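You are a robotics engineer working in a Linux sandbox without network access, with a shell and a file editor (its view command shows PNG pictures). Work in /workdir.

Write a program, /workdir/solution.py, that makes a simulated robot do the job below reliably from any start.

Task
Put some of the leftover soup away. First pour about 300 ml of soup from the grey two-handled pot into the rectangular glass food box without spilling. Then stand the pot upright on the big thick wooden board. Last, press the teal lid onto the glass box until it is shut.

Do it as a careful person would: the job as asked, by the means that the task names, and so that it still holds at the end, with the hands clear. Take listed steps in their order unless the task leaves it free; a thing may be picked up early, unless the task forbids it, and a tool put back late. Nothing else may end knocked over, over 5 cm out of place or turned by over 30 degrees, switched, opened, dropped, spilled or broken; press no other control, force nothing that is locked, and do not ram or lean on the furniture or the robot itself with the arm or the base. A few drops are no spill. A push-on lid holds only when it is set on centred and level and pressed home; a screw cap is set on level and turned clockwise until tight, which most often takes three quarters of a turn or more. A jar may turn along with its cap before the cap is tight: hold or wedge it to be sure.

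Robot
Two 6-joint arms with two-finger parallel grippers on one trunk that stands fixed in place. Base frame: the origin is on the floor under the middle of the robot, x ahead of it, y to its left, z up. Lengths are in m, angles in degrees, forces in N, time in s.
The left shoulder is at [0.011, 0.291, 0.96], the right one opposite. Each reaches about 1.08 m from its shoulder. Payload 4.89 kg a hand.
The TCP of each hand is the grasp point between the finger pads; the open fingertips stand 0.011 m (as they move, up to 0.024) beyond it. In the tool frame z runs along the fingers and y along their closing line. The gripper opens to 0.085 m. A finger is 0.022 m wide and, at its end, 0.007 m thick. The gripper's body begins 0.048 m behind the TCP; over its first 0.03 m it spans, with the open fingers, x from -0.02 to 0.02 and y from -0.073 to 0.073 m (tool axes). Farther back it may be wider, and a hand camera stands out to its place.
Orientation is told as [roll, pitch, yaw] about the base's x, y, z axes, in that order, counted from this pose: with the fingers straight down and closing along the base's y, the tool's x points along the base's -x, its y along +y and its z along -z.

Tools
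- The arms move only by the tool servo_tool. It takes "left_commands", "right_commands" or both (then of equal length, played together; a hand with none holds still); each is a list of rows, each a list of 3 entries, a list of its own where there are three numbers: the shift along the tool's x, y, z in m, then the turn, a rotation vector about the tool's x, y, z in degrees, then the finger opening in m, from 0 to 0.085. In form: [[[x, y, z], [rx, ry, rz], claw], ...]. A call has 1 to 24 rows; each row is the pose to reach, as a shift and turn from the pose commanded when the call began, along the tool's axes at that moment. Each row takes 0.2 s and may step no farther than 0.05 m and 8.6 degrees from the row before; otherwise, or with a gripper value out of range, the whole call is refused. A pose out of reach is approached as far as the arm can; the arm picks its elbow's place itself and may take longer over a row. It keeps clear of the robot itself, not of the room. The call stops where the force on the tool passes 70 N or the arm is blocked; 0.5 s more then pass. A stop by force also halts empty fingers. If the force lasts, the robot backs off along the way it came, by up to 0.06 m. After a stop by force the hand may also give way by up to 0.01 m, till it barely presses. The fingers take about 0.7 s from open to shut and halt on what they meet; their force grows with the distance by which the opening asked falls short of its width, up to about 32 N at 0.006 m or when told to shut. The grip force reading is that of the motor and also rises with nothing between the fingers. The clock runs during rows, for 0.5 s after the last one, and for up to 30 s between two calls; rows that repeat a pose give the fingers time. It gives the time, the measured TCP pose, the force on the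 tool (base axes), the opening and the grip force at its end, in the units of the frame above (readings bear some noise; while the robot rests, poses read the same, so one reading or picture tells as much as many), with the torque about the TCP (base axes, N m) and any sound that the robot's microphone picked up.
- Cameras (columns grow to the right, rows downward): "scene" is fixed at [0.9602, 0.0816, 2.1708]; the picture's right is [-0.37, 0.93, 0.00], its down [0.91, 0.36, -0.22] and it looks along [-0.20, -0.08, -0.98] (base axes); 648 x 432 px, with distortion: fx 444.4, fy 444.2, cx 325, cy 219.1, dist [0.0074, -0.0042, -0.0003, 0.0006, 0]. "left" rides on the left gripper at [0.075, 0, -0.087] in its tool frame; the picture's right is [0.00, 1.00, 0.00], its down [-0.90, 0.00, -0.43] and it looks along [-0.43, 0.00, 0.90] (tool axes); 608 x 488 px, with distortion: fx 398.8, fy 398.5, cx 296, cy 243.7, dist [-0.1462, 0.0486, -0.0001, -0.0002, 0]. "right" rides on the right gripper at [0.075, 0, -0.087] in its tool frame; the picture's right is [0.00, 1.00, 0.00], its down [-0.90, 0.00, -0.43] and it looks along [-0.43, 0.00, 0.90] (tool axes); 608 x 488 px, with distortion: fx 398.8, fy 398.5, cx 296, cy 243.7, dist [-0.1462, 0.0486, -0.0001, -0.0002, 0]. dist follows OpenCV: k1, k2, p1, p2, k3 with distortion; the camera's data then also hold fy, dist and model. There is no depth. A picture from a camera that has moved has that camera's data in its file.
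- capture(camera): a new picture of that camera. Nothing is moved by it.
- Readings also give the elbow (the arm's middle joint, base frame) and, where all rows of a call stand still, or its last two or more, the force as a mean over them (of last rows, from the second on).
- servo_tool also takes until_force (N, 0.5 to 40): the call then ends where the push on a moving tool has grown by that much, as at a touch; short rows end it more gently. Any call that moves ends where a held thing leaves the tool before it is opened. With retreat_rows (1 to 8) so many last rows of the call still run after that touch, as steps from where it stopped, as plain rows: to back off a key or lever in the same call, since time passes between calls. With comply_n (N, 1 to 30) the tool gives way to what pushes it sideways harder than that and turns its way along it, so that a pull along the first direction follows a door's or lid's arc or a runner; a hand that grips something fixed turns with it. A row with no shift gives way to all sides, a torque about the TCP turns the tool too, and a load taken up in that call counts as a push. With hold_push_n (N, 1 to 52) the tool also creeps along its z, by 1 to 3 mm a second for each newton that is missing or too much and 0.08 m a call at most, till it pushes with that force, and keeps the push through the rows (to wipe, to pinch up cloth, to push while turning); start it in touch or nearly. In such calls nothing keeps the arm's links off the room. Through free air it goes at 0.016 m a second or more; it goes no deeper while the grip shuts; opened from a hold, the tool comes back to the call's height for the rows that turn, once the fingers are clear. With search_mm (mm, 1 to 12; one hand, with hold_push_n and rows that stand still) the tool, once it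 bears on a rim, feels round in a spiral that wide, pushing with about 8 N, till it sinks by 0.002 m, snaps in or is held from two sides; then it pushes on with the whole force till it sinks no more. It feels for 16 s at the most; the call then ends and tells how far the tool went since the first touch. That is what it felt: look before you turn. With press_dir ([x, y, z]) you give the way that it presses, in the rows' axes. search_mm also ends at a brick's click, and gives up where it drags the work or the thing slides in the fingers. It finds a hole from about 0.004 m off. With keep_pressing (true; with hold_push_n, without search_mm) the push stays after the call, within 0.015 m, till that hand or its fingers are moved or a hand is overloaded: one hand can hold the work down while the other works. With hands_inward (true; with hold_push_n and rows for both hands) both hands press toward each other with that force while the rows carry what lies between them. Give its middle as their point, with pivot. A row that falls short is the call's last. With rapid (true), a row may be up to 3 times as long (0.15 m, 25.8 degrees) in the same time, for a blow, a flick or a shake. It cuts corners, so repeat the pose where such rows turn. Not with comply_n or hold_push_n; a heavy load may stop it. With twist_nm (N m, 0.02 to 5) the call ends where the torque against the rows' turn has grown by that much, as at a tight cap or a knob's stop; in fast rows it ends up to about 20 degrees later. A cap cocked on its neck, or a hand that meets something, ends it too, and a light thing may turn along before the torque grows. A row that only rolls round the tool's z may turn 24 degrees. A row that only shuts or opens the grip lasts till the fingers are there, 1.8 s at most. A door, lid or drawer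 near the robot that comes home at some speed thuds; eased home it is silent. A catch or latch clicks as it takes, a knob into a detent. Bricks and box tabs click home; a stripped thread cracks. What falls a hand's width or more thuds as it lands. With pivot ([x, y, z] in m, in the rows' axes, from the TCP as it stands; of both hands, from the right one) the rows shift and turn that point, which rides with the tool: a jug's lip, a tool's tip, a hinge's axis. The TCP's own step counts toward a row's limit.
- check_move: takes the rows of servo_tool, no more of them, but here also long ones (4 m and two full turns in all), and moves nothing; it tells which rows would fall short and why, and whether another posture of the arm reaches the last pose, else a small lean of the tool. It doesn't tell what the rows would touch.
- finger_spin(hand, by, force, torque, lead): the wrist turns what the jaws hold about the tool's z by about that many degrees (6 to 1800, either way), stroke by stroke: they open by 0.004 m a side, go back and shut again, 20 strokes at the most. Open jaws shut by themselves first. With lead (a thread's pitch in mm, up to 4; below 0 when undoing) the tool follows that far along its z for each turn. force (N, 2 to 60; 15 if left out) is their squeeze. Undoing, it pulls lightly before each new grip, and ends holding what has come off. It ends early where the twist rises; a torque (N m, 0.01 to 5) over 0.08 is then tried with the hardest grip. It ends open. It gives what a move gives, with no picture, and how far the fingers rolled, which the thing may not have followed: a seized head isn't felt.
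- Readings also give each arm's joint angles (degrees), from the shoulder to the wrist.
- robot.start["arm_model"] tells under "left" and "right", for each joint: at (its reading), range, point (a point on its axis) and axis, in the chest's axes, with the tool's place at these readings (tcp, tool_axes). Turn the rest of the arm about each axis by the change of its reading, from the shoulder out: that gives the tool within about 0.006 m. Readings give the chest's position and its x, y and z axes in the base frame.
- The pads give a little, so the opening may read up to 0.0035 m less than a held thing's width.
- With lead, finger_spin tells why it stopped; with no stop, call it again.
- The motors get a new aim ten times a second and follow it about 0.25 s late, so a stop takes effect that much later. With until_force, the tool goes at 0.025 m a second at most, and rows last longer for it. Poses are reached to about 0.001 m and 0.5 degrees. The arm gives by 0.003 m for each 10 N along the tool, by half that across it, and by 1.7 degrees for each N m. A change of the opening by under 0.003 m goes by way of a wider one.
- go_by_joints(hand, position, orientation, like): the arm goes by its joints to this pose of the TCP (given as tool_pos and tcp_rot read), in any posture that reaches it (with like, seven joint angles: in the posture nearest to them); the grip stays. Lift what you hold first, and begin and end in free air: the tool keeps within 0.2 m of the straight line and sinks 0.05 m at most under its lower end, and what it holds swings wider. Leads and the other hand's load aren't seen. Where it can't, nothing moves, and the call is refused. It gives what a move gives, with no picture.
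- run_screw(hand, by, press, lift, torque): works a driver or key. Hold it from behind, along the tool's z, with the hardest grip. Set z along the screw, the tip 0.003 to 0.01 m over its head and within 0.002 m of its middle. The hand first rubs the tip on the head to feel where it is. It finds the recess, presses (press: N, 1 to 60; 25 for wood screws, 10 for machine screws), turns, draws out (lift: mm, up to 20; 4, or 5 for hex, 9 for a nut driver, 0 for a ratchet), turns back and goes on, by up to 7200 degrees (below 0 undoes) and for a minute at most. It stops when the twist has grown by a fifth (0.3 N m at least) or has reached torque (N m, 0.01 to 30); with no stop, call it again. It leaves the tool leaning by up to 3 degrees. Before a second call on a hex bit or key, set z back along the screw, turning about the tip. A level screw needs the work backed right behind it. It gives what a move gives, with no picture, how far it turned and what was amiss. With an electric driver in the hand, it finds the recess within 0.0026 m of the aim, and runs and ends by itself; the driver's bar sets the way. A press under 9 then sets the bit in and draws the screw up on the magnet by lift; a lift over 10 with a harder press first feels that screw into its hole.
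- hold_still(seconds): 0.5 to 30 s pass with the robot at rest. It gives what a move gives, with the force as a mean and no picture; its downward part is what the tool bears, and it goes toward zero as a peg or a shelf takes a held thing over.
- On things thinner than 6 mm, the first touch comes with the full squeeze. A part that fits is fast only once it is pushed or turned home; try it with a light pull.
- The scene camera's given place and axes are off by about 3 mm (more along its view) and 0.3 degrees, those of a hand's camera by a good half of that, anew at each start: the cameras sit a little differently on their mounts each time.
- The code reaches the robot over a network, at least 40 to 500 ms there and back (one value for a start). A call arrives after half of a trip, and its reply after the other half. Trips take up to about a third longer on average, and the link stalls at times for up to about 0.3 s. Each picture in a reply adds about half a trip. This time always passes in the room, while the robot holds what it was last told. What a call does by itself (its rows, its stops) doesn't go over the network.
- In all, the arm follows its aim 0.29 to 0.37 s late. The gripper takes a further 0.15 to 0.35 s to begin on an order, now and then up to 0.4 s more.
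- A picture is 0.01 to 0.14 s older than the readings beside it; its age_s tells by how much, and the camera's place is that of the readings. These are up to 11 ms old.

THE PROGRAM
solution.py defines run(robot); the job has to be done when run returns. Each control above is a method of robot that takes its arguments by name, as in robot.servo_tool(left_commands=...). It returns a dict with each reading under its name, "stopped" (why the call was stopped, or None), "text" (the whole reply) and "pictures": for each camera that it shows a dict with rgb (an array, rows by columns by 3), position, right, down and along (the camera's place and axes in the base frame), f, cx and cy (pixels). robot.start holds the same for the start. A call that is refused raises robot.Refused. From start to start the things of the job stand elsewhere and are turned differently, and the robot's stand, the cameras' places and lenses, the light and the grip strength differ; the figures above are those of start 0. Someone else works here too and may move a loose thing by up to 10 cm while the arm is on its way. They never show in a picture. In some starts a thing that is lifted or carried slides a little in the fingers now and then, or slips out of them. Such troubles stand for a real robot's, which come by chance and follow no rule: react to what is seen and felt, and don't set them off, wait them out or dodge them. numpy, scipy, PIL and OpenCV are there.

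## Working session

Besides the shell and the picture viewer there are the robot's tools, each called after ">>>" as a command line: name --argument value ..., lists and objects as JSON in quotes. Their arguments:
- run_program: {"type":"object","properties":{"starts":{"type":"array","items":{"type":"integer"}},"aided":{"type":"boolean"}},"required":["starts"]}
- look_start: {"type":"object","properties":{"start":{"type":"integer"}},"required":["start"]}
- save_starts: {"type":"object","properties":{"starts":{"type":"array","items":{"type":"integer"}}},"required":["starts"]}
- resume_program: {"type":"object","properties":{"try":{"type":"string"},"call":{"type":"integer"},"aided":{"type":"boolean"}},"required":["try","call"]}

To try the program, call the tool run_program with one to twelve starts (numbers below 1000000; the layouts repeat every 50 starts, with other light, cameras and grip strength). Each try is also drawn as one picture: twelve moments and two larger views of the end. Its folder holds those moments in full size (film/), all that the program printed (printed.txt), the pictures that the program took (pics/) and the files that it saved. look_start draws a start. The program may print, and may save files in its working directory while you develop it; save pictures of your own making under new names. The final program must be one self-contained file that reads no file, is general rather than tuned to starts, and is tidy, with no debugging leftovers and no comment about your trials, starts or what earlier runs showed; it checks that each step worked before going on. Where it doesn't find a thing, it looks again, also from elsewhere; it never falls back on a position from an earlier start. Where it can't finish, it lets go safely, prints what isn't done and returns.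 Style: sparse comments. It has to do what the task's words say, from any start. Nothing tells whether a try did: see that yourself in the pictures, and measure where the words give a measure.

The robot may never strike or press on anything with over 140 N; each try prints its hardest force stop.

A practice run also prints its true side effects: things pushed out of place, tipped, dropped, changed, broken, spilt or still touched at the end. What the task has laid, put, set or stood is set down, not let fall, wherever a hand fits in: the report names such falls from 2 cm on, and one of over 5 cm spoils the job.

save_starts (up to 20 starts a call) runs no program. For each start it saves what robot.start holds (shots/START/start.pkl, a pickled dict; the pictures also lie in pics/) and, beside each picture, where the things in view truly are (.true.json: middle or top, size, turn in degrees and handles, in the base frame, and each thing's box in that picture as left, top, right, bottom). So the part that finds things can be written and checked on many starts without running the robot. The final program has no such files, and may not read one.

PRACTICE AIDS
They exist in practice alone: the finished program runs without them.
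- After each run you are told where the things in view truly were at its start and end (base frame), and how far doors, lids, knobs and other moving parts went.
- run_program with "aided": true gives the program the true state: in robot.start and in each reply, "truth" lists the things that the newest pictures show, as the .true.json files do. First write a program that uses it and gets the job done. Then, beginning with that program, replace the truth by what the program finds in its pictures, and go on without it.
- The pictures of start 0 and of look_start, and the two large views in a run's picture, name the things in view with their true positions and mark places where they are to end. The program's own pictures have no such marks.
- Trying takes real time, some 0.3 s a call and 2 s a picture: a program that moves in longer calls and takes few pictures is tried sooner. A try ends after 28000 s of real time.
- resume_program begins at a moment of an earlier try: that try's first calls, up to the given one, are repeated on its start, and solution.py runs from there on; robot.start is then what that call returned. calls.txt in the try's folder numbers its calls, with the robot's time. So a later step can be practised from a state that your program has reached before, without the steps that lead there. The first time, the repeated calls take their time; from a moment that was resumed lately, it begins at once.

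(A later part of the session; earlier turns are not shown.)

>>> run_program --starts '[4,6,8,20,0,5,7,13,1,9,24,34]' --aided true

```text
start 4: the program ran to its end; ended at 315 s after 149 calls; force stops 0; side effects: none; picture: runs/019_start4/film.png
truly, at the start (base frame, m): enamel pot middle [0.799, -0.064, 0.969], turned -26.0 degrees; glass food box middle [0.866, 0.288, 0.95], turned 56.0 degrees; pastry board middle [0.95, -0.446, 0.92], turned 180.0 degrees; box lid middle [0.62, 0.4, 0.925], turned 180.0 degrees
truly, at the end (base frame, m): enamel pot middle [0.906, -0.424, 0.989], turned -70.0 degrees; glass food box middle [0.866, 0.288, 0.95], turned 56.0 degrees; pastry board middle [0.95, -0.446, 0.92], turned 180.0 degrees
Done, with about 0 ml in the box.

start 6: the program ran to its end; ended at 337 s after 144 calls; force stops 0; side effects: none; picture: runs/019_start6/film.png
truly, at the start (base frame, m): enamel pot middle [0.728, -0.08, 0.969], turned -180.0 degrees; glass food box middle [0.862, 0.168, 0.95], turned 10.0 degrees; pastry board middle [0.928, -0.445, 0.93], turned 180.0 degrees
truly, at the end (base frame, m): enamel pot middle [0.891, -0.446, 1.0], turned 100.0 degrees; glass food box middle [0.862, 0.168, 0.95], turned 10.0 degrees; pastry board middle [0.928, -0.445, 0.93], turned 180.0 degrees
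Done, with about 0 ml in the box.

start 8: the program ran to its end; ended at 323 s after 136 calls; force stops 0; side effects: none; picture: runs/019_start8/film.png
truly, at the start (base frame, m): enamel pot middle [0.734, -0.08, 0.969], turned -14.0 degrees; glass food box middle [0.748, 0.225, 0.95], turned -11.0 degrees; pastry board middle [0.897, -0.446, 0.93], turned -180.0 degrees; box lid middle [0.62, 0.4, 0.925], turned 180.0 degrees
truly, at the end (base frame, m): enamel pot middle [0.877, -0.446, 1.0], turned -80.0 degrees; glass food box middle [0.748, 0.225, 0.95], turned -11.0 degrees; pastry board middle [0.896, -0.446, 0.93], turned 180.0 degrees
Done, with about 0 ml in the box.

start 20: the program ran to its end; ended at 321 s after 164 calls; force stops 0; side effects: none; picture: runs/019_start20/film.png
truly, at the start (base frame, m): enamel pot middle [0.689, -0.08, 0.969], turned 180.0 degrees; glass food box middle [0.808, 0.169, 0.95], turned -106.0 degrees; pastry board middle [0.818, -0.458, 0.93], turned -171.0 degrees; box lid middle [0.62, 0.4, 0.925], turned 180.0 degrees
truly, at the end (base frame, m): enamel pot middle [0.818, -0.456, 1.0], turned -79.0 degrees; glass food box middle [0.808, 0.169, 0.95], turned -106.0 degrees; pastry board middle [0.818, -0.458, 0.93], turned -171.0 degrees
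Done, with about 0 ml in the box.

start 0: the program ran to its end; ended at 230 s after 117 calls; force stops 0; side effects: none; picture: runs/019_start0/film.png
truly, at the start (base frame, m): enamel pot middle [0.692, -0.071, 0.969], turned -88.0 degrees; glass food box middle [0.853, 0.269, 0.95], turned -81.0 degrees; pastry board middle [0.92, -0.479, 0.92], turned 180.0 degrees
truly, at the end (base frame, m): enamel pot middle [0.866, -0.449, 0.989], turned -80.0 degrees; glass food box middle [0.853, 0.269, 0.95], turned -81.0 degrees; pastry board middle [0.92, -0.479, 0.92], turned 180.0 degrees
Done, with about 0 ml in the box.

start 5: the program ran to its end; ended at 252 s after 127 calls; force stops 0; side effects: none; picture: runs/019_start5/film.png
truly, at the start (base frame, m): enamel pot middle [0.797, -0.119, 0.969], turned -180.0 degrees; glass food box middle [0.67, 0.152, 0.95], turned -86.0 degrees; pastry board middle [0.92, -0.527, 0.92], turned -180.0 degrees; box lid middle [0.62, 0.35, 0.925], turned -180.0 degrees
truly, at the end (base frame, m): enamel pot middle [0.841, -0.477, 0.989], turned -80.0 degrees; glass food box middle [0.67, 0.152, 0.95], turned -86.0 degrees; pastry board middle [0.92, -0.527, 0.92], turned -180.0 degrees; box lid middle [0.67, 0.152, 0.978], turned 94.0 degrees
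truly, parts that move: hand soap pump slides from 0 (shut) to 14 (open) mm: -0 at the start, -0 to -0 on the way, -0 at the end
Done, with about 0 ml in the box.

start 7: the program ran to its end; ended at 277 s after 136 calls; force stops 0; side effects: none; picture: runs/019_start7/film.png
truly, at the start (base frame, m): enamel pot middle [0.678, -0.08, 0.969], turned -180.0 degrees; glass food box middle [0.72, 0.167, 0.95], turned -87.0 degrees; pastry board middle [0.778, -0.441, 0.93], turned 95.0 degrees; box lid middle [0.62, 0.4, 0.925], turned -180.0 degrees
truly, at the end (base frame, m): enamel pot middle [0.77, -0.415, 1.0], turned -90.0 degrees; glass food box middle [0.72, 0.167, 0.95], turned -87.0 degrees; pastry board middle [0.778, -0.441, 0.93], turned 95.0 degrees
truly, parts that move: hand soap pump slides from 0 (shut) to 14 (open) mm: -0 at the start, -0 to -0 on the way, -0 at the end
Done, with about 0 ml in the box.

start 13: the program ran to its end; ended at 313 s after 143 calls; force stops 0; side effects: none; picture: runs/019_start13/film.png
truly, at the start (base frame, m): enamel pot middle [0.874, -0.067, 0.969], turned -87.0 degrees; glass food box middle [0.879, 0.224, 0.95], turned -154.0 degrees; pastry board middle [0.957, -0.446, 0.92], turned 180.0 degrees; box lid middle [0.62, 0.4, 0.925], turned 180.0 degrees
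truly, at the end (base frame, m): enamel pot middle [0.906, -0.413, 0.989], turned -70.0 degrees; glass food box middle [0.879, 0.224, 0.95], turned -154.0 degrees; pastry board middle [0.957, -0.446, 0.92], turned 180.0 degrees
Done, with about 0 ml in the box.

start 1: the program ran to its end; ended at 269 s after 118 calls; force stops 0; side effects: none; picture: runs/019_start1/film.png
truly, at the start (base frame, m): enamel pot middle [0.738, -0.008, 0.969], turned 91.0 degrees; glass food box middle [0.844, 0.289, 0.95], turned 179.0 degrees; pastry board middle [0.957, -0.446, 0.92], turned 180.0 degrees; box lid middle [0.62, 0.4, 0.925], turned 180.0 degrees
truly, at the end (base frame, m): enamel pot middle [0.897, -0.426, 0.989], turned 100.0 degrees; glass food box middle [0.844, 0.289, 0.95], turned 179.0 degrees; pastry board middle [0.957, -0.446, 0.92], turned 180.0 degrees
Trouble: injected
Done, with about 0 ml in the box.

start 9: the program ran to its end; ended at 317 s after 174 calls; force stops 0; side effects: none; picture: runs/019_start9/film.png
truly, at the start (base frame, m): enamel pot middle [0.68, -0.053, 0.969], turned 177.0 degrees; glass food box middle [0.816, 0.202, 0.95], turned 72.0 degrees; pastry board middle [0.882, -0.446, 0.931], turned -180.0 degrees; box lid middle [0.62, 0.4, 0.925], turned 180.0 degrees
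truly, at the end (base frame, m): enamel pot middle [0.855, -0.446, 1.0], turned 100.0 degrees; glass food box middle [0.815, 0.201, 0.95], turned 73.0 degrees; pastry board middle [0.881, -0.446, 0.93], turned 180.0 degrees
Trouble: injected
Done, with about 0 ml in the box.

start 24: the program ran to its end; ended at 374 s after 187 calls; force stops 0; side effects: none; picture: runs/019_start24/film.png
truly, at the start (base frame, m): enamel pot middle [0.768, -0.109, 0.969], turned -178.0 degrees; glass food box middle [0.854, 0.152, 0.95], turned -29.0 degrees; pastry board middle [0.918, -0.445, 0.93], turned 180.0 degrees
truly, at the end (base frame, m): enamel pot middle [0.887, -0.436, 0.999], turned 100.0 degrees; glass food box middle [0.854, 0.152, 0.95], turned -29.0 degrees; pastry board middle [0.918, -0.445, 0.93], turned 180.0 degrees
Trouble: injected
Done, with about 0 ml in the box.

start 34: the program ran to its end; ended at 320 s after 179 calls; force stops 0; side effects: none; picture: runs/019_start34/film.png
truly, at the start (base frame, m): enamel pot middle [0.699, -0.13, 0.969], turned -180.0 degrees; glass food box middle [0.827, 0.118, 0.95], turned -177.0 degrees; pastry board middle [0.9, -0.496, 0.93], turned -180.0 degrees
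truly, at the end (base frame, m): enamel pot middle [0.854, -0.473, 0.998], turned 100.0 degrees; glass food box middle [0.827, 0.118, 0.95], turned -177.0 degrees; pastry board middle [0.899, -0.496, 0.93], turned 180.0 degrees
Trouble: injected
Done, with about 0 ml in the box.
```

```bash
cd /workdir; for s in 4 6 8 20; do echo "=== $s"; grep -vE "^ *[0-9.]+   #" runs/019_start$s/log.txt | grep -vE "weight|lift_off|touch|let_go|set_down" | cut -c1-130 | sed -n '1,200p' | awk '/INJECT/{p=1} p' | grep -E "INJECT|spot|TRUTH box lid|slide|press|REFUSED|drag|grasp|pick|lay" | sed -n '1,70p' | tail -42; done
```

```text
=== 4
  80.1   spot glass box (0.8638 0.2855 0.9790 54.9) err -2.2 -2.5 -1.1 [0.01 0.22 0.23]
  92.4   spot glass box (0.8655 0.2843 0.9790 55.8) err -0.5 -3.7 -0.2 [0.3]
 102.8   spot glass box (0.8693 0.2860 0.9790 51.9) err 3.3 -2.0 -4.1 [0.05 0.1  0.13]
 114.0   spot board (0.9458 -0.4475 0.9450 -179.9) err -4.2 -1.5 0.1 [0.33]
 155.6   spot pot (0.9068 -0.4302 1.0249 20.4) err 0.8 -6.2 0.4 [0.36]
 159.8   spot glass box (0.8670 0.2863 0.9790 55.5) err 1.0 -1.7 -0.5 [0.48]
 159.8   spot lid None  
 163.8   spot lid (0.6188 0.3975 0.9250 179.6) err -1.2 -2.5 -0.4 [0.5  0.48]
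 167.2   spot lid (0.6215 0.3980 0.9250 -180.0) err 1.5 -2.0 0.0 [0.81]
 167.2 INJECT after survey
 167.2 > slide (0.6765 0.4580 0.9250 25.0)
 191.8    TRUTH box lid [0.652, 0.429, 0.925] -170.0 tilt 0 [0.92, 0.929]
 191.8   spot glass box (0.8673 0.2863 0.9790 55.7) err 1.3 -1.7 -0.3 [0.48]
 191.8   spot lid (0.6873 0.3980 0.9250 98.2) err 35.3 -31.0 88.2 [0.1  0.33]
 196.3   spot lid (0.6525 0.4273 0.9250 10.3) err 0.5 -1.7 0.3 [0.81]
 196.3 > slide (0.6190 0.4250 0.9250 0.0)
 218.0    TRUTH box lid [0.632, 0.427, 0.925] -173.0 tilt 0 [0.92, 0.929]
 218.0   spot glass box (0.8675 0.2860 0.9790 55.5) err 1.5 -2.0 -0.5 [0.47]
 218.0   spot lid None  
 221.9   spot lid (0.6313 0.4243 0.9250 6.4) err -0.7 -2.7 -0.6 [0.51 0.57]
 225.3   spot lid (0.6335 0.4250 0.9250 6.8) err 1.5 -2.0 -0.2 [0.8]
 225.3 > slide (0.6190 0.4250 0.9250 0.0)
 246.1    TRUTH box lid [0.625, 0.426, 0.925] -176.0 tilt 0 [0.92, 0.929]
 246.1   spot glass box (0.8673 0.2860 0.9790 55.5) err 1.3 -2.0 -0.5 [0.48]
 246.1   spot lid None  
 249.8   spot lid (0.6235 0.4240 0.9250 -176.1) err -1.5 -2.0 -0.1 [0.51 0.57]
 253.0   spot lid (0.6263 0.4248 0.9250 -175.5) err 1.3 -1.2 0.5 [0.79]
 253.0 > pick (-0.1051 0.0383 0.0000 -140.0) False
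 258.6   spot lid (0.6228 0.4230 0.9250 4.4) err -2.2 -3.0 0.4 [0.65]
 261.6   spot lid (0.6228 0.4230 0.9250 4.4) err -2.2 -3.0 0.4 [0.65]
 269.0 < pick True
 269.0 > lay
 269.0    TRUTH box lid [0.625, 0.425, 1.063] -176.0 tilt 0 [1.057, 1.068]
 269.0   spot glass box (0.8653 0.2848 0.9790 55.8) err -0.7 -3.2 -0.2 [0.3]
 273.0    TRUTH box lid [0.866, 0.291, 1.068] -124.0 tilt 7 [1.05, 1.086]
 273.0   spot glass box None  
 275.9    TRUTH box lid [0.867, 0.291, 1.003] -124.0 tilt 7 [0.985, 1.021]
 275.9   spot lid (0.8657 0.2875 1.0021 56.0) err -1.3 -3.5 -0.0 [0.57]
 289.1 < lay True
 294.0    TRUTH box lid [0.866, 0.288, 0.979] -124.0 tilt 0 [0.975, 0.984]
 294.0 > press
 309.8 < press True
=== 6
  71.3   spot pot (0.7813 -0.0585 1.0080 39.2) err -1.7 -2.5 -0.8 [0.18 0.24 0.65]
  78.5 < grasp True
  78.5 INJECT after take
  88.5   spot glass box (0.8593 0.1683 0.9790 8.8) err -2.7 0.3 -1.2 [0.03 0.19 0.27]
 100.6   spot glass box (0.8595 0.1695 0.9790 -170.3) err -2.5 1.5 -0.3 [0.31]
 110.5   spot glass box (0.8608 0.1670 0.9790 11.0) err -1.2 -1.0 1.0 [0.17 0.19 0.19]
 121.7   spot board (0.9208 -0.4457 0.9450 -0.2) err -7.2 -0.7 -0.2 [0.37]
 173.3   spot pot (0.8885 -0.4457 1.0360 10.0) err -2.5 0.3 0.0 [0.66]
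 178.2   spot glass box (0.8608 0.1663 0.9790 10.2) err -1.2 -1.7 0.2 [0.42]
 178.2   spot lid (0.6683 0.4013 0.9250 -0.3) err -1.7 1.3 -0.3 [0.09 0.55]
 183.8   spot lid (0.6690 0.3978 0.9250 0.1) err -1.0 -2.2 0.1 [0.79]
 183.8 INJECT after survey
 183.8 > slide (0.7240 0.4578 0.9250 25.1)
 210.2    TRUTH box lid [0.703, 0.439, 0.925] -171.0 tilt 0 [0.92, 0.929]
 210.2   spot glass box (0.8605 0.1665 0.9790 10.3) err -1.5 -1.5 0.3 [0.42]
 210.2   spot lid (0.7005 0.4380 0.9250 9.2) err -2.5 -1.0 0.2 [0.18 0.38]
 215.7   spot lid (0.7023 0.4363 0.9250 8.6) err -0.7 -2.7 -0.4 [0.78]
 215.7 > slide (0.6670 0.4250 0.9250 0.0)
 239.3    TRUTH box lid [0.685, 0.431, 0.925] -174.0 tilt 0 [0.92, 0.929]
 239.3   spot glass box (0.8605 0.1665 0.9790 -170.0) err -1.5 -1.5 0.0 [0.41]
 239.3   spot lid (0.6833 0.4278 0.9250 -176.5) err -1.7 -3.2 -2.5 [0.11 0.45]
 245.1   spot lid (0.6840 0.4290 0.9250 -174.2) err -1.0 -2.0 -0.2 [0.78]
 245.1 > slide (0.6670 0.4250 0.9250 0.0)
 268.0    TRUTH box lid [0.677, 0.428, 0.925] -176.0 tilt 0 [0.92, 0.929]
 268.0   spot glass box (0.8608 0.1665 0.9790 10.2) err -1.2 -1.5 0.2 [0.42]
 268.0   spot lid (0.6753 0.4275 0.9250 2.8) err -1.7 -0.5 -1.2 [0.09 0.47]
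 273.6   spot lid (0.6763 0.4258 0.9250 -176.6) err -0.7 -2.2 -0.6 [0.78]
 273.6 > pick (-0.1050 0.0433 0.0000 -150.0) False
 279.4   spot lid (0.6748 0.4258 0.9250 -177.0) err -2.2 -2.2 -1.0 [0.69]
 282.8   spot lid (0.6748 0.4258 0.9250 3.0) err -2.2 -2.2 -1.0 [0.69]
 291.1 < pick True
 291.1 > lay
 291.1    TRUTH box lid [0.677, 0.428, 1.064] -176.0 tilt 0 [1.059, 1.07]
 291.1   spot glass box (0.8598 0.1653 0.9790 -170.6) err -2.2 -2.7 -0.6 [0.33]
 294.3    TRUTH box lid [0.867, 0.169, 1.069] -170.0 tilt 7 [1.052, 1.086]
 294.3   spot glass box None  
 297.9    TRUTH box lid [0.867, 0.169, 1.004] -170.0 tilt 7 [0.987, 1.021]
 297.9   spot lid (0.8653 0.1655 1.0019 -171.2) err -1.7 -3.5 -1.2 [0.67]
 311.9 < lay True
 315.4    TRUTH box lid [0.862, 0.168, 0.979] -170.0 tilt 0 [0.975, 0.984]
 315.4 > press
 331.2 < press True
=== 8
  69.2   spot pot (0.6985 -0.0017 1.0080 41.6) err -2.5 -1.7 0.6 [0.24 0.24 0.61]
  76.0 < grasp True
  76.0 INJECT after take
  86.2   spot glass box (0.7448 0.2273 0.9790 169.5) err -3.2 2.3 0.5 [-0.01  0.21  0.28]
  98.8   spot glass box (0.7433 0.2268 0.9790 169.6) err -4.7 1.8 0.6 [0.27]
 109.5   spot glass box (0.7465 0.2230 0.9790 -10.7) err -1.5 -2.0 0.3 [0.19 0.15 0.19]
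 121.2   spot board (0.8913 -0.4450 0.9450 0.5) err -5.7 1.0 0.5 [0.21]
 160.7   spot pot (0.8740 -0.4439 1.0363 9.8) err -3.0 2.1 -0.2 [0.63]
 164.8   spot glass box (0.7455 0.2243 0.9790 -11.0) err -2.5 -0.7 -0.0 [0.41]
 164.8   spot lid (0.6158 0.4000 0.9250 -1.1) err -4.2 0.0 -1.1 [0.32 0.58]
 169.8   spot lid (0.6183 0.3980 0.9250 -0.1) err -1.7 -2.0 -0.1 [0.52]
 169.8 INJECT after survey
 169.8 > slide (0.6733 0.4580 0.9250 24.9)
 195.9    TRUTH box lid [0.657, 0.43, 0.925] -176.0 tilt 0 [0.92, 0.929]
 195.9   spot glass box (0.7458 0.2245 0.9790 168.7) err -2.2 -0.5 -0.3 [0.4]
 195.9   spot lid (0.6533 0.4298 0.9250 3.2) err -3.7 -0.2 -0.8 [0.36 0.51]
 200.8   spot lid (0.6555 0.4288 0.9250 3.7) err -1.5 -1.2 -0.3 [0.52]
 200.8 > slide (0.6160 0.4250 0.9250 0.0)
 223.8    TRUTH box lid [0.632, 0.427, 0.925] -178.0 tilt 0 [0.92, 0.929]
 223.8   spot glass box (0.7453 0.2248 0.9790 168.8) err -2.7 -0.2 -0.2 [0.41]
 223.8   spot lid (0.6285 0.4268 0.9250 1.8) err -3.5 -0.2 -0.2 [0.33 0.52]
 229.0   spot lid (0.6305 0.4258 0.9250 1.8) err -1.5 -1.2 -0.2 [0.51]
 229.0 > slide (0.6160 0.4250 0.9250 0.0)
 250.4    TRUTH box lid [0.625, 0.427, 0.925] -179.0 tilt 0 [0.92, 0.929]
 250.4   spot glass box (0.7458 0.2245 0.9790 168.7) err -2.2 -0.5 -0.3 [0.41]
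 250.4   spot lid (0.6223 0.4263 0.9250 1.4) err -2.7 -0.7 0.4 [0.32 0.53]
 255.8   spot lid (0.6240 0.4255 0.9250 1.1) err -1.0 -1.5 0.1 [0.52]
 255.8 > pick (-0.1073 -0.0287 0.0000 125.0) True
 262.3   spot lid (0.6243 0.4245 0.9250 1.5) err -0.7 -2.5 0.5 [0.66]
 265.6   spot lid (0.6243 0.4245 0.9250 1.3) err -0.7 -2.5 0.3 [0.66]
 273.6 < pick True
 273.6 > lay
 273.6    TRUTH box lid [0.623, 0.428, 1.063] -179.0 tilt 1 [1.057, 1.07]
 273.6   spot glass box (0.7490 0.2225 0.9790 169.5) err 1.0 -2.5 0.5 [0.31]
 277.1    TRUTH box lid [0.755, 0.222, 1.068] 170.0 tilt 7 [1.05, 1.087]
 277.1   spot glass box None  
 280.1    TRUTH box lid [0.755, 0.221, 1.003] 170.0 tilt 7 [0.984, 1.022]
 280.1   spot lid (0.7550 0.2175 1.0025 169.0) err 0.0 -3.5 -1.0 [0.65]
 293.6 < lay True
 299.2    TRUTH box lid [0.748, 0.225, 0.979] 169.0 tilt 0 [0.975, 0.984]
 299.2 > press
 317.1 < press True
=== 20
  93.3   spot glass box (0.8088 0.1690 0.9790 72.7) err 0.8 0.0 -1.3 [0.16 0.15 0.14]
 103.0   spot board (0.8168 -0.4585 0.9450 -169.5) err -1.2 -0.5 1.5 [0.32]
 156.6   spot pot (0.8190 -0.4570 1.0349 11.1) err 1.0 -1.0 0.1 [0.39]
 160.7   spot glass box (0.8095 0.1703 0.9790 74.4) err 1.5 1.3 0.4 [0.48]
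 160.7   spot lid None  
 165.4   spot lid (0.6190 0.3998 0.9250 -0.9) err -1.0 -0.2 -0.9 [0.46 0.13]
 168.6   spot lid (0.6220 0.4010 0.9250 0.0) err 2.0 1.0 0.0 [0.62]
 168.6 INJECT after survey
 168.6 > slide (0.6770 0.4610 0.9250 25.0)
 194.2    TRUTH box lid [0.66, 0.429, 0.925] -175.0 tilt 0 [0.92, 0.929]
 194.2   spot glass box (0.8098 0.1703 0.9790 74.2) err 1.8 1.3 0.2 [0.46]
 194.2   spot lid None  
 198.0   spot lid (0.6585 0.4275 0.9250 6.6) err -1.5 -1.5 1.6 [0.44 0.33]
 201.2   spot lid (0.6615 0.4308 0.9250 -174.5) err 1.5 1.8 0.5 [0.61]
 201.2 > slide (0.6200 0.4250 0.9250 0.0)
 222.7    TRUTH box lid [0.636, 0.425, 0.925] -177.0 tilt 0 [0.92, 0.929]
 222.7   spot glass box (0.8100 0.1700 0.9790 74.1) err 2.0 1.0 0.1 [0.45]
 222.7   spot lid None  
 226.5   spot lid (0.6358 0.4255 0.9250 2.2) err -0.2 0.5 -0.8 [0.46 0.3 ]
 229.7   spot lid (0.6378 0.4263 0.9250 -176.8) err 1.8 1.3 0.2 [0.61]
 229.7 > slide (0.6200 0.4250 0.9250 0.0)
 250.2    TRUTH box lid [0.626, 0.425, 0.925] -178.0 tilt 0 [0.92, 0.929]
 250.2   spot glass box (0.8100 0.1703 0.9790 74.3) err 2.0 1.3 0.3 [0.45]
 250.2   spot lid None  
 253.9   spot lid (0.6268 0.4245 0.9250 0.7) err 0.8 -0.5 -1.3 [0.46 0.29]
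 257.1   spot lid (0.6283 0.4258 0.9250 2.0) err 2.3 0.8 -0.0 [0.6]
 257.1 > pick (-0.1049 0.0410 0.0000 -145.0) False
 262.5   spot lid (0.6300 0.4248 0.9250 2.2) err 4.0 -0.2 0.2 [0.67]
 265.4   spot lid (0.6300 0.4248 0.9250 2.2) err 4.0 -0.2 0.2 [0.67]
 272.4 < pick True
 272.4 > lay
 272.4    TRUTH box lid [0.628, 0.424, 1.065] -178.0 tilt 0 [1.059, 1.07]
 272.4   spot glass box (0.8133 0.1700 0.9790 73.9) err 5.3 1.0 -0.1 [0.31]
 272.4   REFUSED go_by_joints it found no way there; nothing moved
 278.3    TRUTH box lid [0.817, 0.175, 1.067] -106.0 tilt 7 [1.049, 1.085]
 278.3   spot glass box None  
 281.1    TRUTH box lid [0.817, 0.175, 1.004] -106.0 tilt 7 [0.986, 1.022]
 281.1   spot lid (0.8213 0.1760 1.0031 74.0) err 4.3 1.0 0.0 [0.58]
 293.2 < lay True
 298.6    TRUTH box lid [0.808, 0.169, 0.979] -106.0 tilt 0 [0.975, 0.984]
 298.6 > press
 315.3 < press True
```

```bash
cd /workdir && for s in 0 13 1 24; do echo "=== $s"; grep -vE "^ *[0-9.]+   #" runs/019_start$s/log.txt | cut -c1-120 | awk '/INJECT (before|after)/{p=1} p' | grep -E "INJECT|spot|TRUTH (box lid|enamel)|slide|press|REFUSED|drag|grasp|pick|lay|put_back" | sed -n '1,60p'; done; echo; for d in runs/019*; do grep -A6 "> is_still_there 0.020" $d/log.txt | grep -E "spot|< is_still" | head -8 | cut -c1-110; done
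```

```text
=== 0
   5.3 INJECT before grasp
   5.3 > grasp
  15.0    TRUTH box lid [0.62, 0.4, 0.925] 180.0 tilt 0 [0.92, 0.929]
  15.0   spot pot (0.6915 -0.0722 1.0080 3.1) err -0.5 -1.2 1.1 [0.3  0.35 0.63]
  15.0 < grasp False
  23.1   spot pot (0.6910 -0.0715 1.0080 -178.1) err -1.0 -0.5 -0.1 [0.35 0.62]
  23.1   spot glass box (0.8510 0.2678 0.9790 99.5) err -2.0 -1.2 0.5 [0.43 0.12 0.3 ]
  23.1   spot board (0.9163 -0.4787 0.9450 0.1) err -3.7 0.3 0.1 [0.01 0.34 0.3 ]
  23.1 > grasp
  32.8   spot pot (0.6920 -0.0717 1.0080 1.9) err 0.0 -0.7 -0.1 [0.27 0.27 0.64]
  40.1   spot pot (0.6915 -0.0715 1.0080 2.6) err -0.5 -0.5 0.6 [0.22 0.2  0.65]
  45.9 < grasp True
  54.9    TRUTH enamel pot [0.74, 0.279, 1.099] -96.0 tilt 0 [1.048, 1.149]
  54.9    TRUTH enamel pot [0.74, 0.28, 1.099] -96.0 tilt 0 [1.049, 1.149]
  54.9   spot glass box (0.8520 0.2655 0.9790 101.1) err -1.0 -3.5 2.1 [0.06 0.06 0.17]
  66.0    TRUTH enamel pot [0.867, -0.45, 1.033] -80.0 tilt 0 [0.983, 1.083]
  66.0   spot board (0.9150 -0.4780 0.9450 -179.9) err -5.0 1.0 0.1 [0.28]
 106.2    TRUTH enamel pot [0.866, -0.449, 0.989] -80.0 tilt 0 [0.94, 1.038]
 106.2   spot pot (0.8647 -0.4486 1.0252 9.8) err -1.3 0.4 -0.2 [0.56]
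 110.1   spot glass box (0.8518 0.2683 0.9790 99.6) err -1.2 -0.7 0.6 [0.51]
 110.1   spot lid None  
 114.1   spot lid (0.6168 0.3988 0.9250 -0.1) err -3.2 -1.2 -0.1 [0.53 0.45]
 117.4   spot lid (0.6190 0.3990 0.9250 -180.0) err -1.0 -1.0 0.0 [0.79]
 117.4 > pick (-0.1033 -0.0287 0.0000 125.0) True
 123.7   spot lid (0.6158 0.3980 0.9250 -179.8) err -4.2 -2.0 0.2 [0.69]
 126.8   spot lid (0.6158 0.3980 0.9250 0.2) err -4.2 -2.0 0.2 [0.69]
 134.0 < pick True
 134.0 > lay
 134.0    TRUTH box lid [0.621, 0.401, 1.064] -180.0 tilt 1 [1.056, 1.071]
 134.0   spot glass box (0.8503 0.2675 0.9790 99.1) err -2.7 -1.5 0.1 [0.3]
 138.7    TRUTH box lid [0.854, 0.26, 1.066] 100.0 tilt 8 [1.046, 1.086]
 138.7 INJECT after sags
 138.7 < lay False
 138.7 > put_back
 160.6    TRUTH box lid [0.621, 0.401, 0.925] -180.0 tilt 0 [0.92, 0.929]
 160.6   spot glass box (0.8520 0.2678 0.9790 99.1) err -1.0 -1.2 0.1 [0.5]
 160.6   spot lid None  
 164.8   spot lid (0.6180 0.4003 0.9250 0.3) err -3.0 -0.7 0.3 [0.54 0.43]
 168.1   spot lid (0.6205 0.4005 0.9250 -179.4) err -0.5 -0.5 0.6 [0.79]
 168.1 > pick (-0.1033 -0.0287 0.0000 125.0) True
 174.3   spot lid (0.6170 0.3990 0.9250 -179.3) err -4.0 -2.0 0.7 [0.69]
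 178.1   spot lid (0.6170 0.3990 0.9250 0.7) err -4.0 -2.0 0.7 [0.69]
 186.2 < pick True
 186.2 > lay
 186.2    TRUTH box lid [0.621, 0.4, 1.064] -180.0 tilt 1 [1.056, 1.071]
 186.2   spot glass box (0.8500 0.2675 0.9790 98.9) err -3.0 -1.5 -0.1 [0.29]
 191.2    TRUTH box lid [0.851, 0.26, 1.066] 99.0 tilt 8 [1.046, 1.086]
 191.2   spot glass box (0.8533 0.2715 0.9790 100.5) err 0.3 2.5 1.5 [0.25]
 193.9    TRUTH box lid [0.851, 0.26, 1.0] 99.0 tilt 8 [0.98, 1.021]
 193.9   spot lid (0.8470 0.2588 1.0009 98.7) err -4.0 -1.2 -0.3 [0.61]
 206.5 < lay True
 206.5 INJECT after lay
 209.6    TRUTH box lid [0.853, 0.268, 0.979] 99.0 tilt 0 [0.975, 0.984]
 209.6 > press
 225.2 < press True
 225.2 > put_back
 225.2 > put_back
=== 13
  56.5 INJECT before grasp
  56.5 > grasp
  68.0   spot pot (0.8313 -0.0255 1.0080 27.5) err -1.7 0.5 1.5 [0.27 0.28 0.6 ]
  68.0 < grasp False
  78.0   spot pot (0.8298 -0.0265 1.0080 26.0) err -3.2 -0.5 -0.0 [0.42 0.54]
  78.0   spot glass box (0.8768 0.2233 0.9790 25.9) err -2.2 -0.7 -0.1 [0.34 0.11 0.28]
  78.0   spot board (0.9535 -0.4447 0.9450 0.0) err -3.5 1.3 0.0 [0.03 0.3  0.29]
  78.0 > grasp
  89.3   spot pot (0.8313 -0.0262 1.0080 27.9) err -1.7 -0.2 1.9 [0.27 0.28 0.63]
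  97.6   spot pot (0.8298 -0.0265 1.0080 26.6) err -3.2 -0.5 0.6 [0.28 0.29 0.67]
 105.0 < grasp True
 113.1    TRUTH enamel pot [0.756, 0.233, 1.094] -93.0 tilt 1 [1.043, 1.146]
 113.1   spot glass box (0.8783 0.2208 0.9790 26.0) err -0.7 -3.2 -0.0 [0.1  0.04 0.18]
 124.9    TRUTH enamel pot [0.906, -0.413, 1.031] -70.0 tilt 1 [0.978, 1.083]
 124.9   spot board (0.9475 -0.4455 0.9450 -0.4) err -9.5 0.5 -0.4 [0.26]
 180.4    TRUTH enamel pot [0.906, -0.413, 0.989] -70.0 tilt 0 [0.94, 1.038]
 180.4   spot pot (0.9018 -0.4107 1.0280 19.5) err -4.2 2.3 -0.5 [0.64]
 185.3   spot glass box (0.8780 0.2240 0.9790 26.4) err -1.0 0.0 0.4 [0.46]
 185.3   spot lid None  
 189.9   spot lid (0.6168 0.3993 0.9250 0.0) err -3.2 -0.7 0.0 [0.5  0.55]
 194.0   spot lid (0.6190 0.4003 0.9250 0.1) err -1.0 0.3 0.1 [0.75]
 194.0 > pick (-0.1016 0.0383 0.0000 -140.0) False
 200.2   spot lid (0.6175 0.3973 0.9250 0.1) err -2.5 -2.7 0.1 [0.66]
 203.7   spot lid (0.6173 0.3973 0.9250 0.3) err -2.7 -2.7 0.3 [0.66]
 212.3 < pick True
 212.3 > lay
 212.3    TRUTH box lid [0.619, 0.401, 1.063] 180.0 tilt 1 [1.057, 1.07]
 212.3   spot glass box (0.8763 0.2213 0.9790 25.5) err -2.7 -2.7 -0.5 [0.3]
 216.2    TRUTH box lid [0.882, 0.224, 1.067] -155.0 tilt 8 [1.048, 1.086]
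 216.2 INJECT after sags
 216.2 < lay False
 216.2 > put_back
 238.4    TRUTH box lid [0.619, 0.399, 0.925] 180.0 tilt 0 [0.92, 0.929]
 238.4   spot glass box (0.8775 0.2240 0.9790 26.1) err -1.5 0.0 0.1 [0.46]
 238.4   spot lid None  
 243.3   spot lid (0.6160 0.3988 0.9250 179.9) err -3.0 -0.2 -0.1 [0.5  0.54]
 247.6   spot lid (0.6180 0.3995 0.9250 179.7) err -1.0 0.5 -0.3 [0.74]
 247.6 > pick (-0.0983 0.0453 0.0000 -155.0) False
 253.6   spot lid (0.6168 0.3968 0.9250 -0.1) err -2.2 -2.2 -0.1 [0.66]
 257.2   spot lid (0.6165 0.3965 0.9250 179.7) err -2.5 -2.5 -0.3 [0.66]
 265.7 < pick True
 265.7 > lay
 265.7    TRUTH box lid [0.619, 0.4, 1.063] 180.0 tilt 1 [1.057, 1.069]
 265.7   spot glass box (0.8755 0.2215 0.9790 25.7) err -3.5 -2.5 -0.3 [0.31]
 269.2    TRUTH box lid [0.882, 0.224, 1.068] -154.0 tilt 7 [1.05, 1.086]
 269.2   spot glass box None  
 272.6    TRUTH box lid [0.883, 0.225, 1.002] -154.0 tilt 8 [0.983, 1.02]
 272.6   spot lid (0.8785 0.2228 1.0009 25.3) err -4.5 -2.2 -0.7 [0.61]
 286.7 < lay True
 286.7 INJECT after lay
 290.5    TRUTH box lid [0.879, 0.224, 0.979] -154.0 tilt 0 [0.975, 0.984]
 290.5 > press
 306.5 < press True
 306.5 > put_back
 306.5 > put_back
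=== 1
  40.5 INJECT before stand_on_board
  40.5 > put_back
  90.1    TRUTH enamel pot [0.738, -0.008, 0.969] 92.0 tilt 0 [0.92, 1.018]
  90.1   spot pot (0.7365 -0.0062 1.0080 1.3) err -1.5 1.8 -0.7 [0.38 0.52]
  90.1   spot glass box (0.8423 0.2918 0.9790 179.2) err -1.7 2.8 0.2 [0.34 0.06 0.29]
  90.1   spot board (0.9470 -0.4455 0.9450 0.1) err -10.0 0.5 0.1 [0.01 0.17 0.15]
  90.1 > grasp
 101.4   spot pot (0.7368 -0.0072 1.0080 2.3) err -1.2 0.8 0.3 [0.25 0.34 0.62]
 110.2   spot pot (0.7363 -0.0060 1.0080 2.7) err -1.7 2.0 0.7 [0.26 0.23 0.62]
 117.7 < grasp True
 129.6    TRUTH enamel pot [0.898, -0.427, 1.038] 100.0 tilt 1 [0.986, 1.091]
 129.6   spot board (0.9510 -0.4450 0.9450 -0.5) err -6.0 1.0 -0.5 [0.22]
 171.6    TRUTH enamel pot [0.897, -0.426, 0.989] 100.0 tilt 0 [0.94, 1.038]
 171.6   spot pot (0.8933 -0.4262 1.0235 9.8) err -3.7 -0.2 -0.2 [0.6]
 176.2   spot glass box (0.8430 0.2910 0.9790 -0.9) err -1.0 2.0 0.1 [0.44]
 176.2   spot lid (0.6185 0.4028 0.9250 -0.2) err -1.5 2.8 -0.2 [0.19 0.54]
 181.9   spot lid (0.6188 0.4023 0.9250 0.3) err -1.2 2.3 0.3 [0.76]
 181.9 INJECT before pick
 181.9 > pick (-0.1033 -0.0287 0.0000 125.0) True
 188.5   spot lid (0.6183 0.4015 0.9250 -0.2) err -1.7 1.5 -0.2 [0.67]
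 188.5 < pick False
 188.5 > put_back
 195.0   spot glass box (0.8428 0.2913 0.9790 179.3) err -1.2 2.3 0.3 [0.44]
 195.0   spot lid (0.6183 0.4020 0.9250 -178.9) err -1.7 2.0 1.1 [0.2  0.57]
 200.5   spot lid (0.6188 0.4020 0.9250 0.1) err -1.2 2.0 0.1 [0.77]
 200.5 > pick (-0.1016 0.0383 0.0000 -140.0) False
 206.9   spot lid (0.6185 0.4013 0.9250 -0.2) err -1.5 1.3 -0.2 [0.67]
 210.6   spot lid (0.6185 0.4013 0.9250 -0.2) err -1.5 1.3 -0.2 [0.67]
 219.2 < pick True
 219.2 INJECT before lay
 219.2 > lay
 219.2    TRUTH box lid [0.621, 0.399, 1.063] 180.0 tilt 1 [1.057, 1.07]
 219.2   spot glass box (0.8438 0.2915 0.9790 -1.2) err -0.2 2.5 -0.2 [0.29]
 222.5    TRUTH box lid [0.852, 0.289, 1.068] 179.0 tilt 7 [1.05, 1.086]
 222.5   spot glass box None  
 226.0    TRUTH box lid [0.852, 0.289, 1.002] 179.0 tilt 7 [0.984, 1.02]
 226.0   spot lid (0.8513 0.2898 1.0007 178.4) err -0.7 0.8 -0.6 [0.64]
 240.2 < lay True
 243.5    TRUTH box lid [0.844, 0.289, 0.979] 180.0 tilt 0 [0.975, 0.984]
 243.5 > press
 262.4 < press True
 262.4 > put_back
 262.4 > put_back
=== 24
  97.0 INJECT before stand_on_board
  97.0 > put_back
 151.6    TRUTH enamel pot [0.748, -0.036, 0.969] 129.0 tilt 0 [0.92, 1.018]
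 151.6   spot pot (0.7463 -0.0352 1.0080 39.4) err -1.7 0.8 0.4 [0.39 0.5 ]
 151.6   spot glass box (0.8525 0.1538 0.9790 149.2) err -1.5 1.8 -1.8 [0.14 0.11 0.29]
 151.6   spot board (0.9193 -0.4432 0.9450 1.7) err 1.3 1.8 1.7 [0.04 0.3  0.38]
 151.6 > grasp
 162.1   spot pot (0.7473 -0.0360 1.0080 38.9) err -0.7 0.0 -0.1 [0.36 0.27 0.51]
 169.4   spot pot (0.7463 -0.0360 1.0080 40.0) err -1.7 0.0 1.0 [0.32 0.23 0.52]
 175.3 < grasp True
 185.4    TRUTH enamel pot [0.888, -0.438, 1.034] 99.0 tilt 1 [0.983, 1.086]
 185.4   spot board (0.9200 -0.4440 0.9450 0.9) err 2.0 1.0 0.9 [0.4]
 242.9    TRUTH enamel pot [0.887, -0.436, 0.999] 100.0 tilt 3 [0.94, 1.059]
 242.9   spot pot (0.8880 -0.4379 1.0326 10.1) err 1.0 -1.9 0.1 [0.37]
 247.2   spot glass box None  
 255.8   spot glass box None  
 255.8   spot glass box None  
 270.6   spot glass box (0.8535 0.1533 0.9790 150.9) err -0.5 1.3 -0.1 [0.39 0.29]
 270.6   spot lid (0.6678 0.3995 0.9250 0.1) err -2.2 -0.5 0.1 [0.08 0.64]
 275.4   spot lid (0.6695 0.3993 0.9250 -0.1) err -0.5 -0.7 -0.1 [0.49]
 275.4 INJECT before pick
 275.4 > pick (-0.1033 -0.0287 0.0000 125.0) True
 281.3   spot lid (0.6695 0.3993 0.9250 -0.3) err -0.5 -0.7 -0.3 [0.64]
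 281.3 < pick False
 281.3 > put_back
 292.4   spot glass box (0.8540 0.1523 0.9790 151.3) err 0.0 0.3 0.3 [0.26]
 292.4   spot lid None  
 296.6   spot lid None  
 305.5   spot lid (0.6693 0.4015 0.9250 -179.8) err -0.7 1.5 0.2 [0.69 0.61]
 309.5   spot lid (0.6698 0.3993 0.9250 -0.1) err -0.2 -0.7 -0.1 [0.43]
 309.5 > pick (-0.0995 0.0433 0.0000 -150.0) False
 315.0   spot lid (0.6695 0.3993 0.9250 179.7) err -0.5 -0.7 -0.3 [0.64]
 318.1   spot lid (0.6695 0.3993 0.9250 0.3) err -0.5 -0.7 0.3 [0.64]
 325.5 < pick True
 325.5 INJECT before lay
 325.5 > lay
 325.5    TRUTH box lid [0.668, 0.399, 1.064] 180.0 tilt 1 [1.057, 1.07]
 325.5   spot glass box (0.8545 0.1515 0.9790 150.4) err 0.5 -0.5 -0.6 [0.27]
 329.3    TRUTH box lid [0.86, 0.149, 1.07] 151.0 tilt 7 [1.052, 1.087]
 329.3   spot glass box None  
 332.2    TRUTH box lid [0.86, 0.149, 1.003] 151.0 tilt 7 [0.985, 1.021]
 332.2   spot lid (0.8593 0.1503 1.0018 150.9) err -0.7 1.3 -0.1 [0.52]
 344.8 < lay True
 354.0    TRUTH box lid [0.854, 0.152, 0.979] 152.0 tilt 0 [0.975, 0.984]
 354.0 > press
 368.1 < press True
 368.1 > put_back
 368.1 > put_back

  15.0   spot pot (0.6915 -0.0722 1.0080 3.1) err -0.5 -1.2 1.1 [0.3  0.35 0.63]
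  15.0 < is_still_there False
  32.8   spot pot (0.6920 -0.0717 1.0080 1.9) err 0.0 -0.7 -0.1 [0.27 0.27 0.64]
  32.8 < is_still_there True
  40.1   spot pot (0.6915 -0.0715 1.0080 2.6) err -0.5 -0.5 0.6 [0.22 0.2  0.65]
  40.1 < is_still_there True
  15.9   spot pot (0.7368 -0.0072 1.0080 2.0) err -1.2 0.8 1.0 [0.26 0.32 0.62]
  15.9 < is_still_there True
  24.6   spot pot (0.7360 -0.0062 1.0080 1.8) err -2.0 1.8 0.8 [0.26 0.23 0.63]
  24.6 < is_still_there True
 101.4   spot pot (0.7368 -0.0072 1.0080 2.3) err -1.2 0.8 0.3 [0.25 0.34 0.62]
 101.4 < is_still_there True
 110.2   spot pot (0.7363 -0.0060 1.0080 2.7) err -1.7 2.0 0.7 [0.26 0.23 0.62]
 110.2 < is_still_there True
  68.0   spot pot (0.8313 -0.0255 1.0080 27.5) err -1.7 0.5 1.5 [0.27 0.28 0.6 ]
  68.0 < is_still_there False
  89.3   spot pot (0.8313 -0.0262 1.0080 27.9) err -1.7 -0.2 1.9 [0.27 0.28 0.63]
  89.3 < is_still_there True
  97.6   spot pot (0.8298 -0.0265 1.0080 26.6) err -3.2 -0.5 0.6 [0.28 0.29 0.67]
  97.6 < is_still_there True
  51.3   spot pot (0.7853 -0.0955 1.0080 33.4) err 0.3 0.5 0.4 [0.3  0.33 0.61]
  51.3 < is_still_there True
  58.6   spot pot (0.7838 -0.0962 1.0080 33.5) err -1.2 -0.2 0.5 [0.21 0.26 0.64]
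  58.6 < is_still_there True
  56.4   spot pot (0.7473 -0.0370 1.0080 39.5) err -0.7 0.0 0.5 [0.36 0.28 0.52]
  56.4 < is_still_there True
  63.6   spot pot (0.7458 -0.0370 1.0080 39.0) err -2.2 0.0 0.0 [0.32 0.25 0.52]
 162.1   spot pot (0.7473 -0.0360 1.0080 38.9) err -0.7 0.0 -0.1 [0.36 0.27 0.51]
 162.1 < is_still_there True
 169.4   spot pot (0.7463 -0.0360 1.0080 40.0) err -1.7 0.0 1.0 [0.32 0.23 0.52]
 169.4 < is_still_there True
  55.8   spot pot (0.6888 -0.0875 1.0080 41.6) err -0.2 0.5 1.6 [0.25 0.34 0.59]
  55.8 < is_still_there True
  62.7   spot pot (0.6888 -0.0867 1.0080 42.0) err -0.2 1.3 2.0 [0.25 0.24 0.59]
  62.7 < is_still_there True
 142.4   spot pot (0.6893 -0.0850 1.0080 42.0) err 0.3 0.0 1.0 [0.26 0.34 0.6 ]
 142.4 < is_still_there True
 149.2   spot pot (0.6888 -0.0847 1.0080 43.5) err -0.2 0.3 2.5 [0.27 0.24 0.58]
 149.2 < is_still_there True
  58.4   spot pot (0.7203 0.0520 1.0080 30.6) err -0.7 -3.0 -0.4 [0.11 0.27 0.58]
  58.4 < is_still_there True
  65.5   spot pot (0.7205 0.0528 1.0080 30.4) err -0.5 -2.2 -0.6 [0.12 0.12 0.59]
  65.5 < is_still_there True
  49.6   spot pot (0.7678 -0.1717 1.0080 137.9) err -0.2 0.3 -0.1 [0.25 0.35 0.67]
  49.6 < is_still_there False
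  68.1   spot pot (0.7680 -0.1715 1.0080 -42.2) err 0.0 0.5 -0.2 [0.2  0.28 0.66]
  68.1 < is_still_there True
  75.0   spot pot (0.7683 -0.1712 1.0080 137.8) err 0.3 0.8 -0.2 [0.2  0.28 0.67]
  75.0 < is_still_there True
  63.1   spot pot (0.7823 -0.0577 1.0080 40.2) err -0.7 -1.7 0.2 [0.28 0.33 0.62]
  63.1 < is_still_there True
  71.3   spot pot (0.7813 -0.0585 1.0080 39.2) err -1.7 -2.5 -0.8 [0.18 0.24 0.65]
  51.5   spot pot (0.7560 -0.0820 1.0080 -30.6) err -4.0 0.0 0.4 [0.39 0.49 0.64]
  51.5 < is_still_there False
  69.9   spot pot (0.7568 -0.0820 1.0080 149.2) err -3.2 0.0 0.2 [0.32 0.4  0.63]
  69.9 < is_still_there True
  77.5   spot pot (0.7563 -0.0820 1.0080 148.6) err -3.7 0.0 -0.4 [0.21 0.24 0.64]
  77.5 < is_still_there True
  61.5   spot pot (0.7003 -0.0012 1.0080 41.0) err -0.7 -1.2 0.0 [0.33 0.35 0.55]
  61.5 < is_still_there True
  69.2   spot pot (0.6985 -0.0017 1.0080 41.6) err -2.5 -1.7 0.6 [0.24 0.24 0.61]
  69.2 < is_still_there True
  54.1   spot pot (0.7158 -0.0195 1.0080 40.8) err -0.2 1.5 0.8 [0.37 0.3  0.6 ]
  54.1 < is_still_there True
  60.9   spot pot (0.7158 -0.0200 1.0080 40.1) err -0.2 1.0 0.1 [0.29 0.22 0.6 ]
  60.9 < is_still_there True
 136.8   spot pot (0.7155 -0.0195 1.0080 40.9) err 0.5 1.5 0.9 [0.35 0.31 0.6 ]
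 136.8 < is_still_there True
 143.8   spot pot (0.7155 -0.0200 1.0080 40.9) err 0.5 1.0 0.9 [0.3  0.24 0.6 ]
 143.8 < is_still_there True
```

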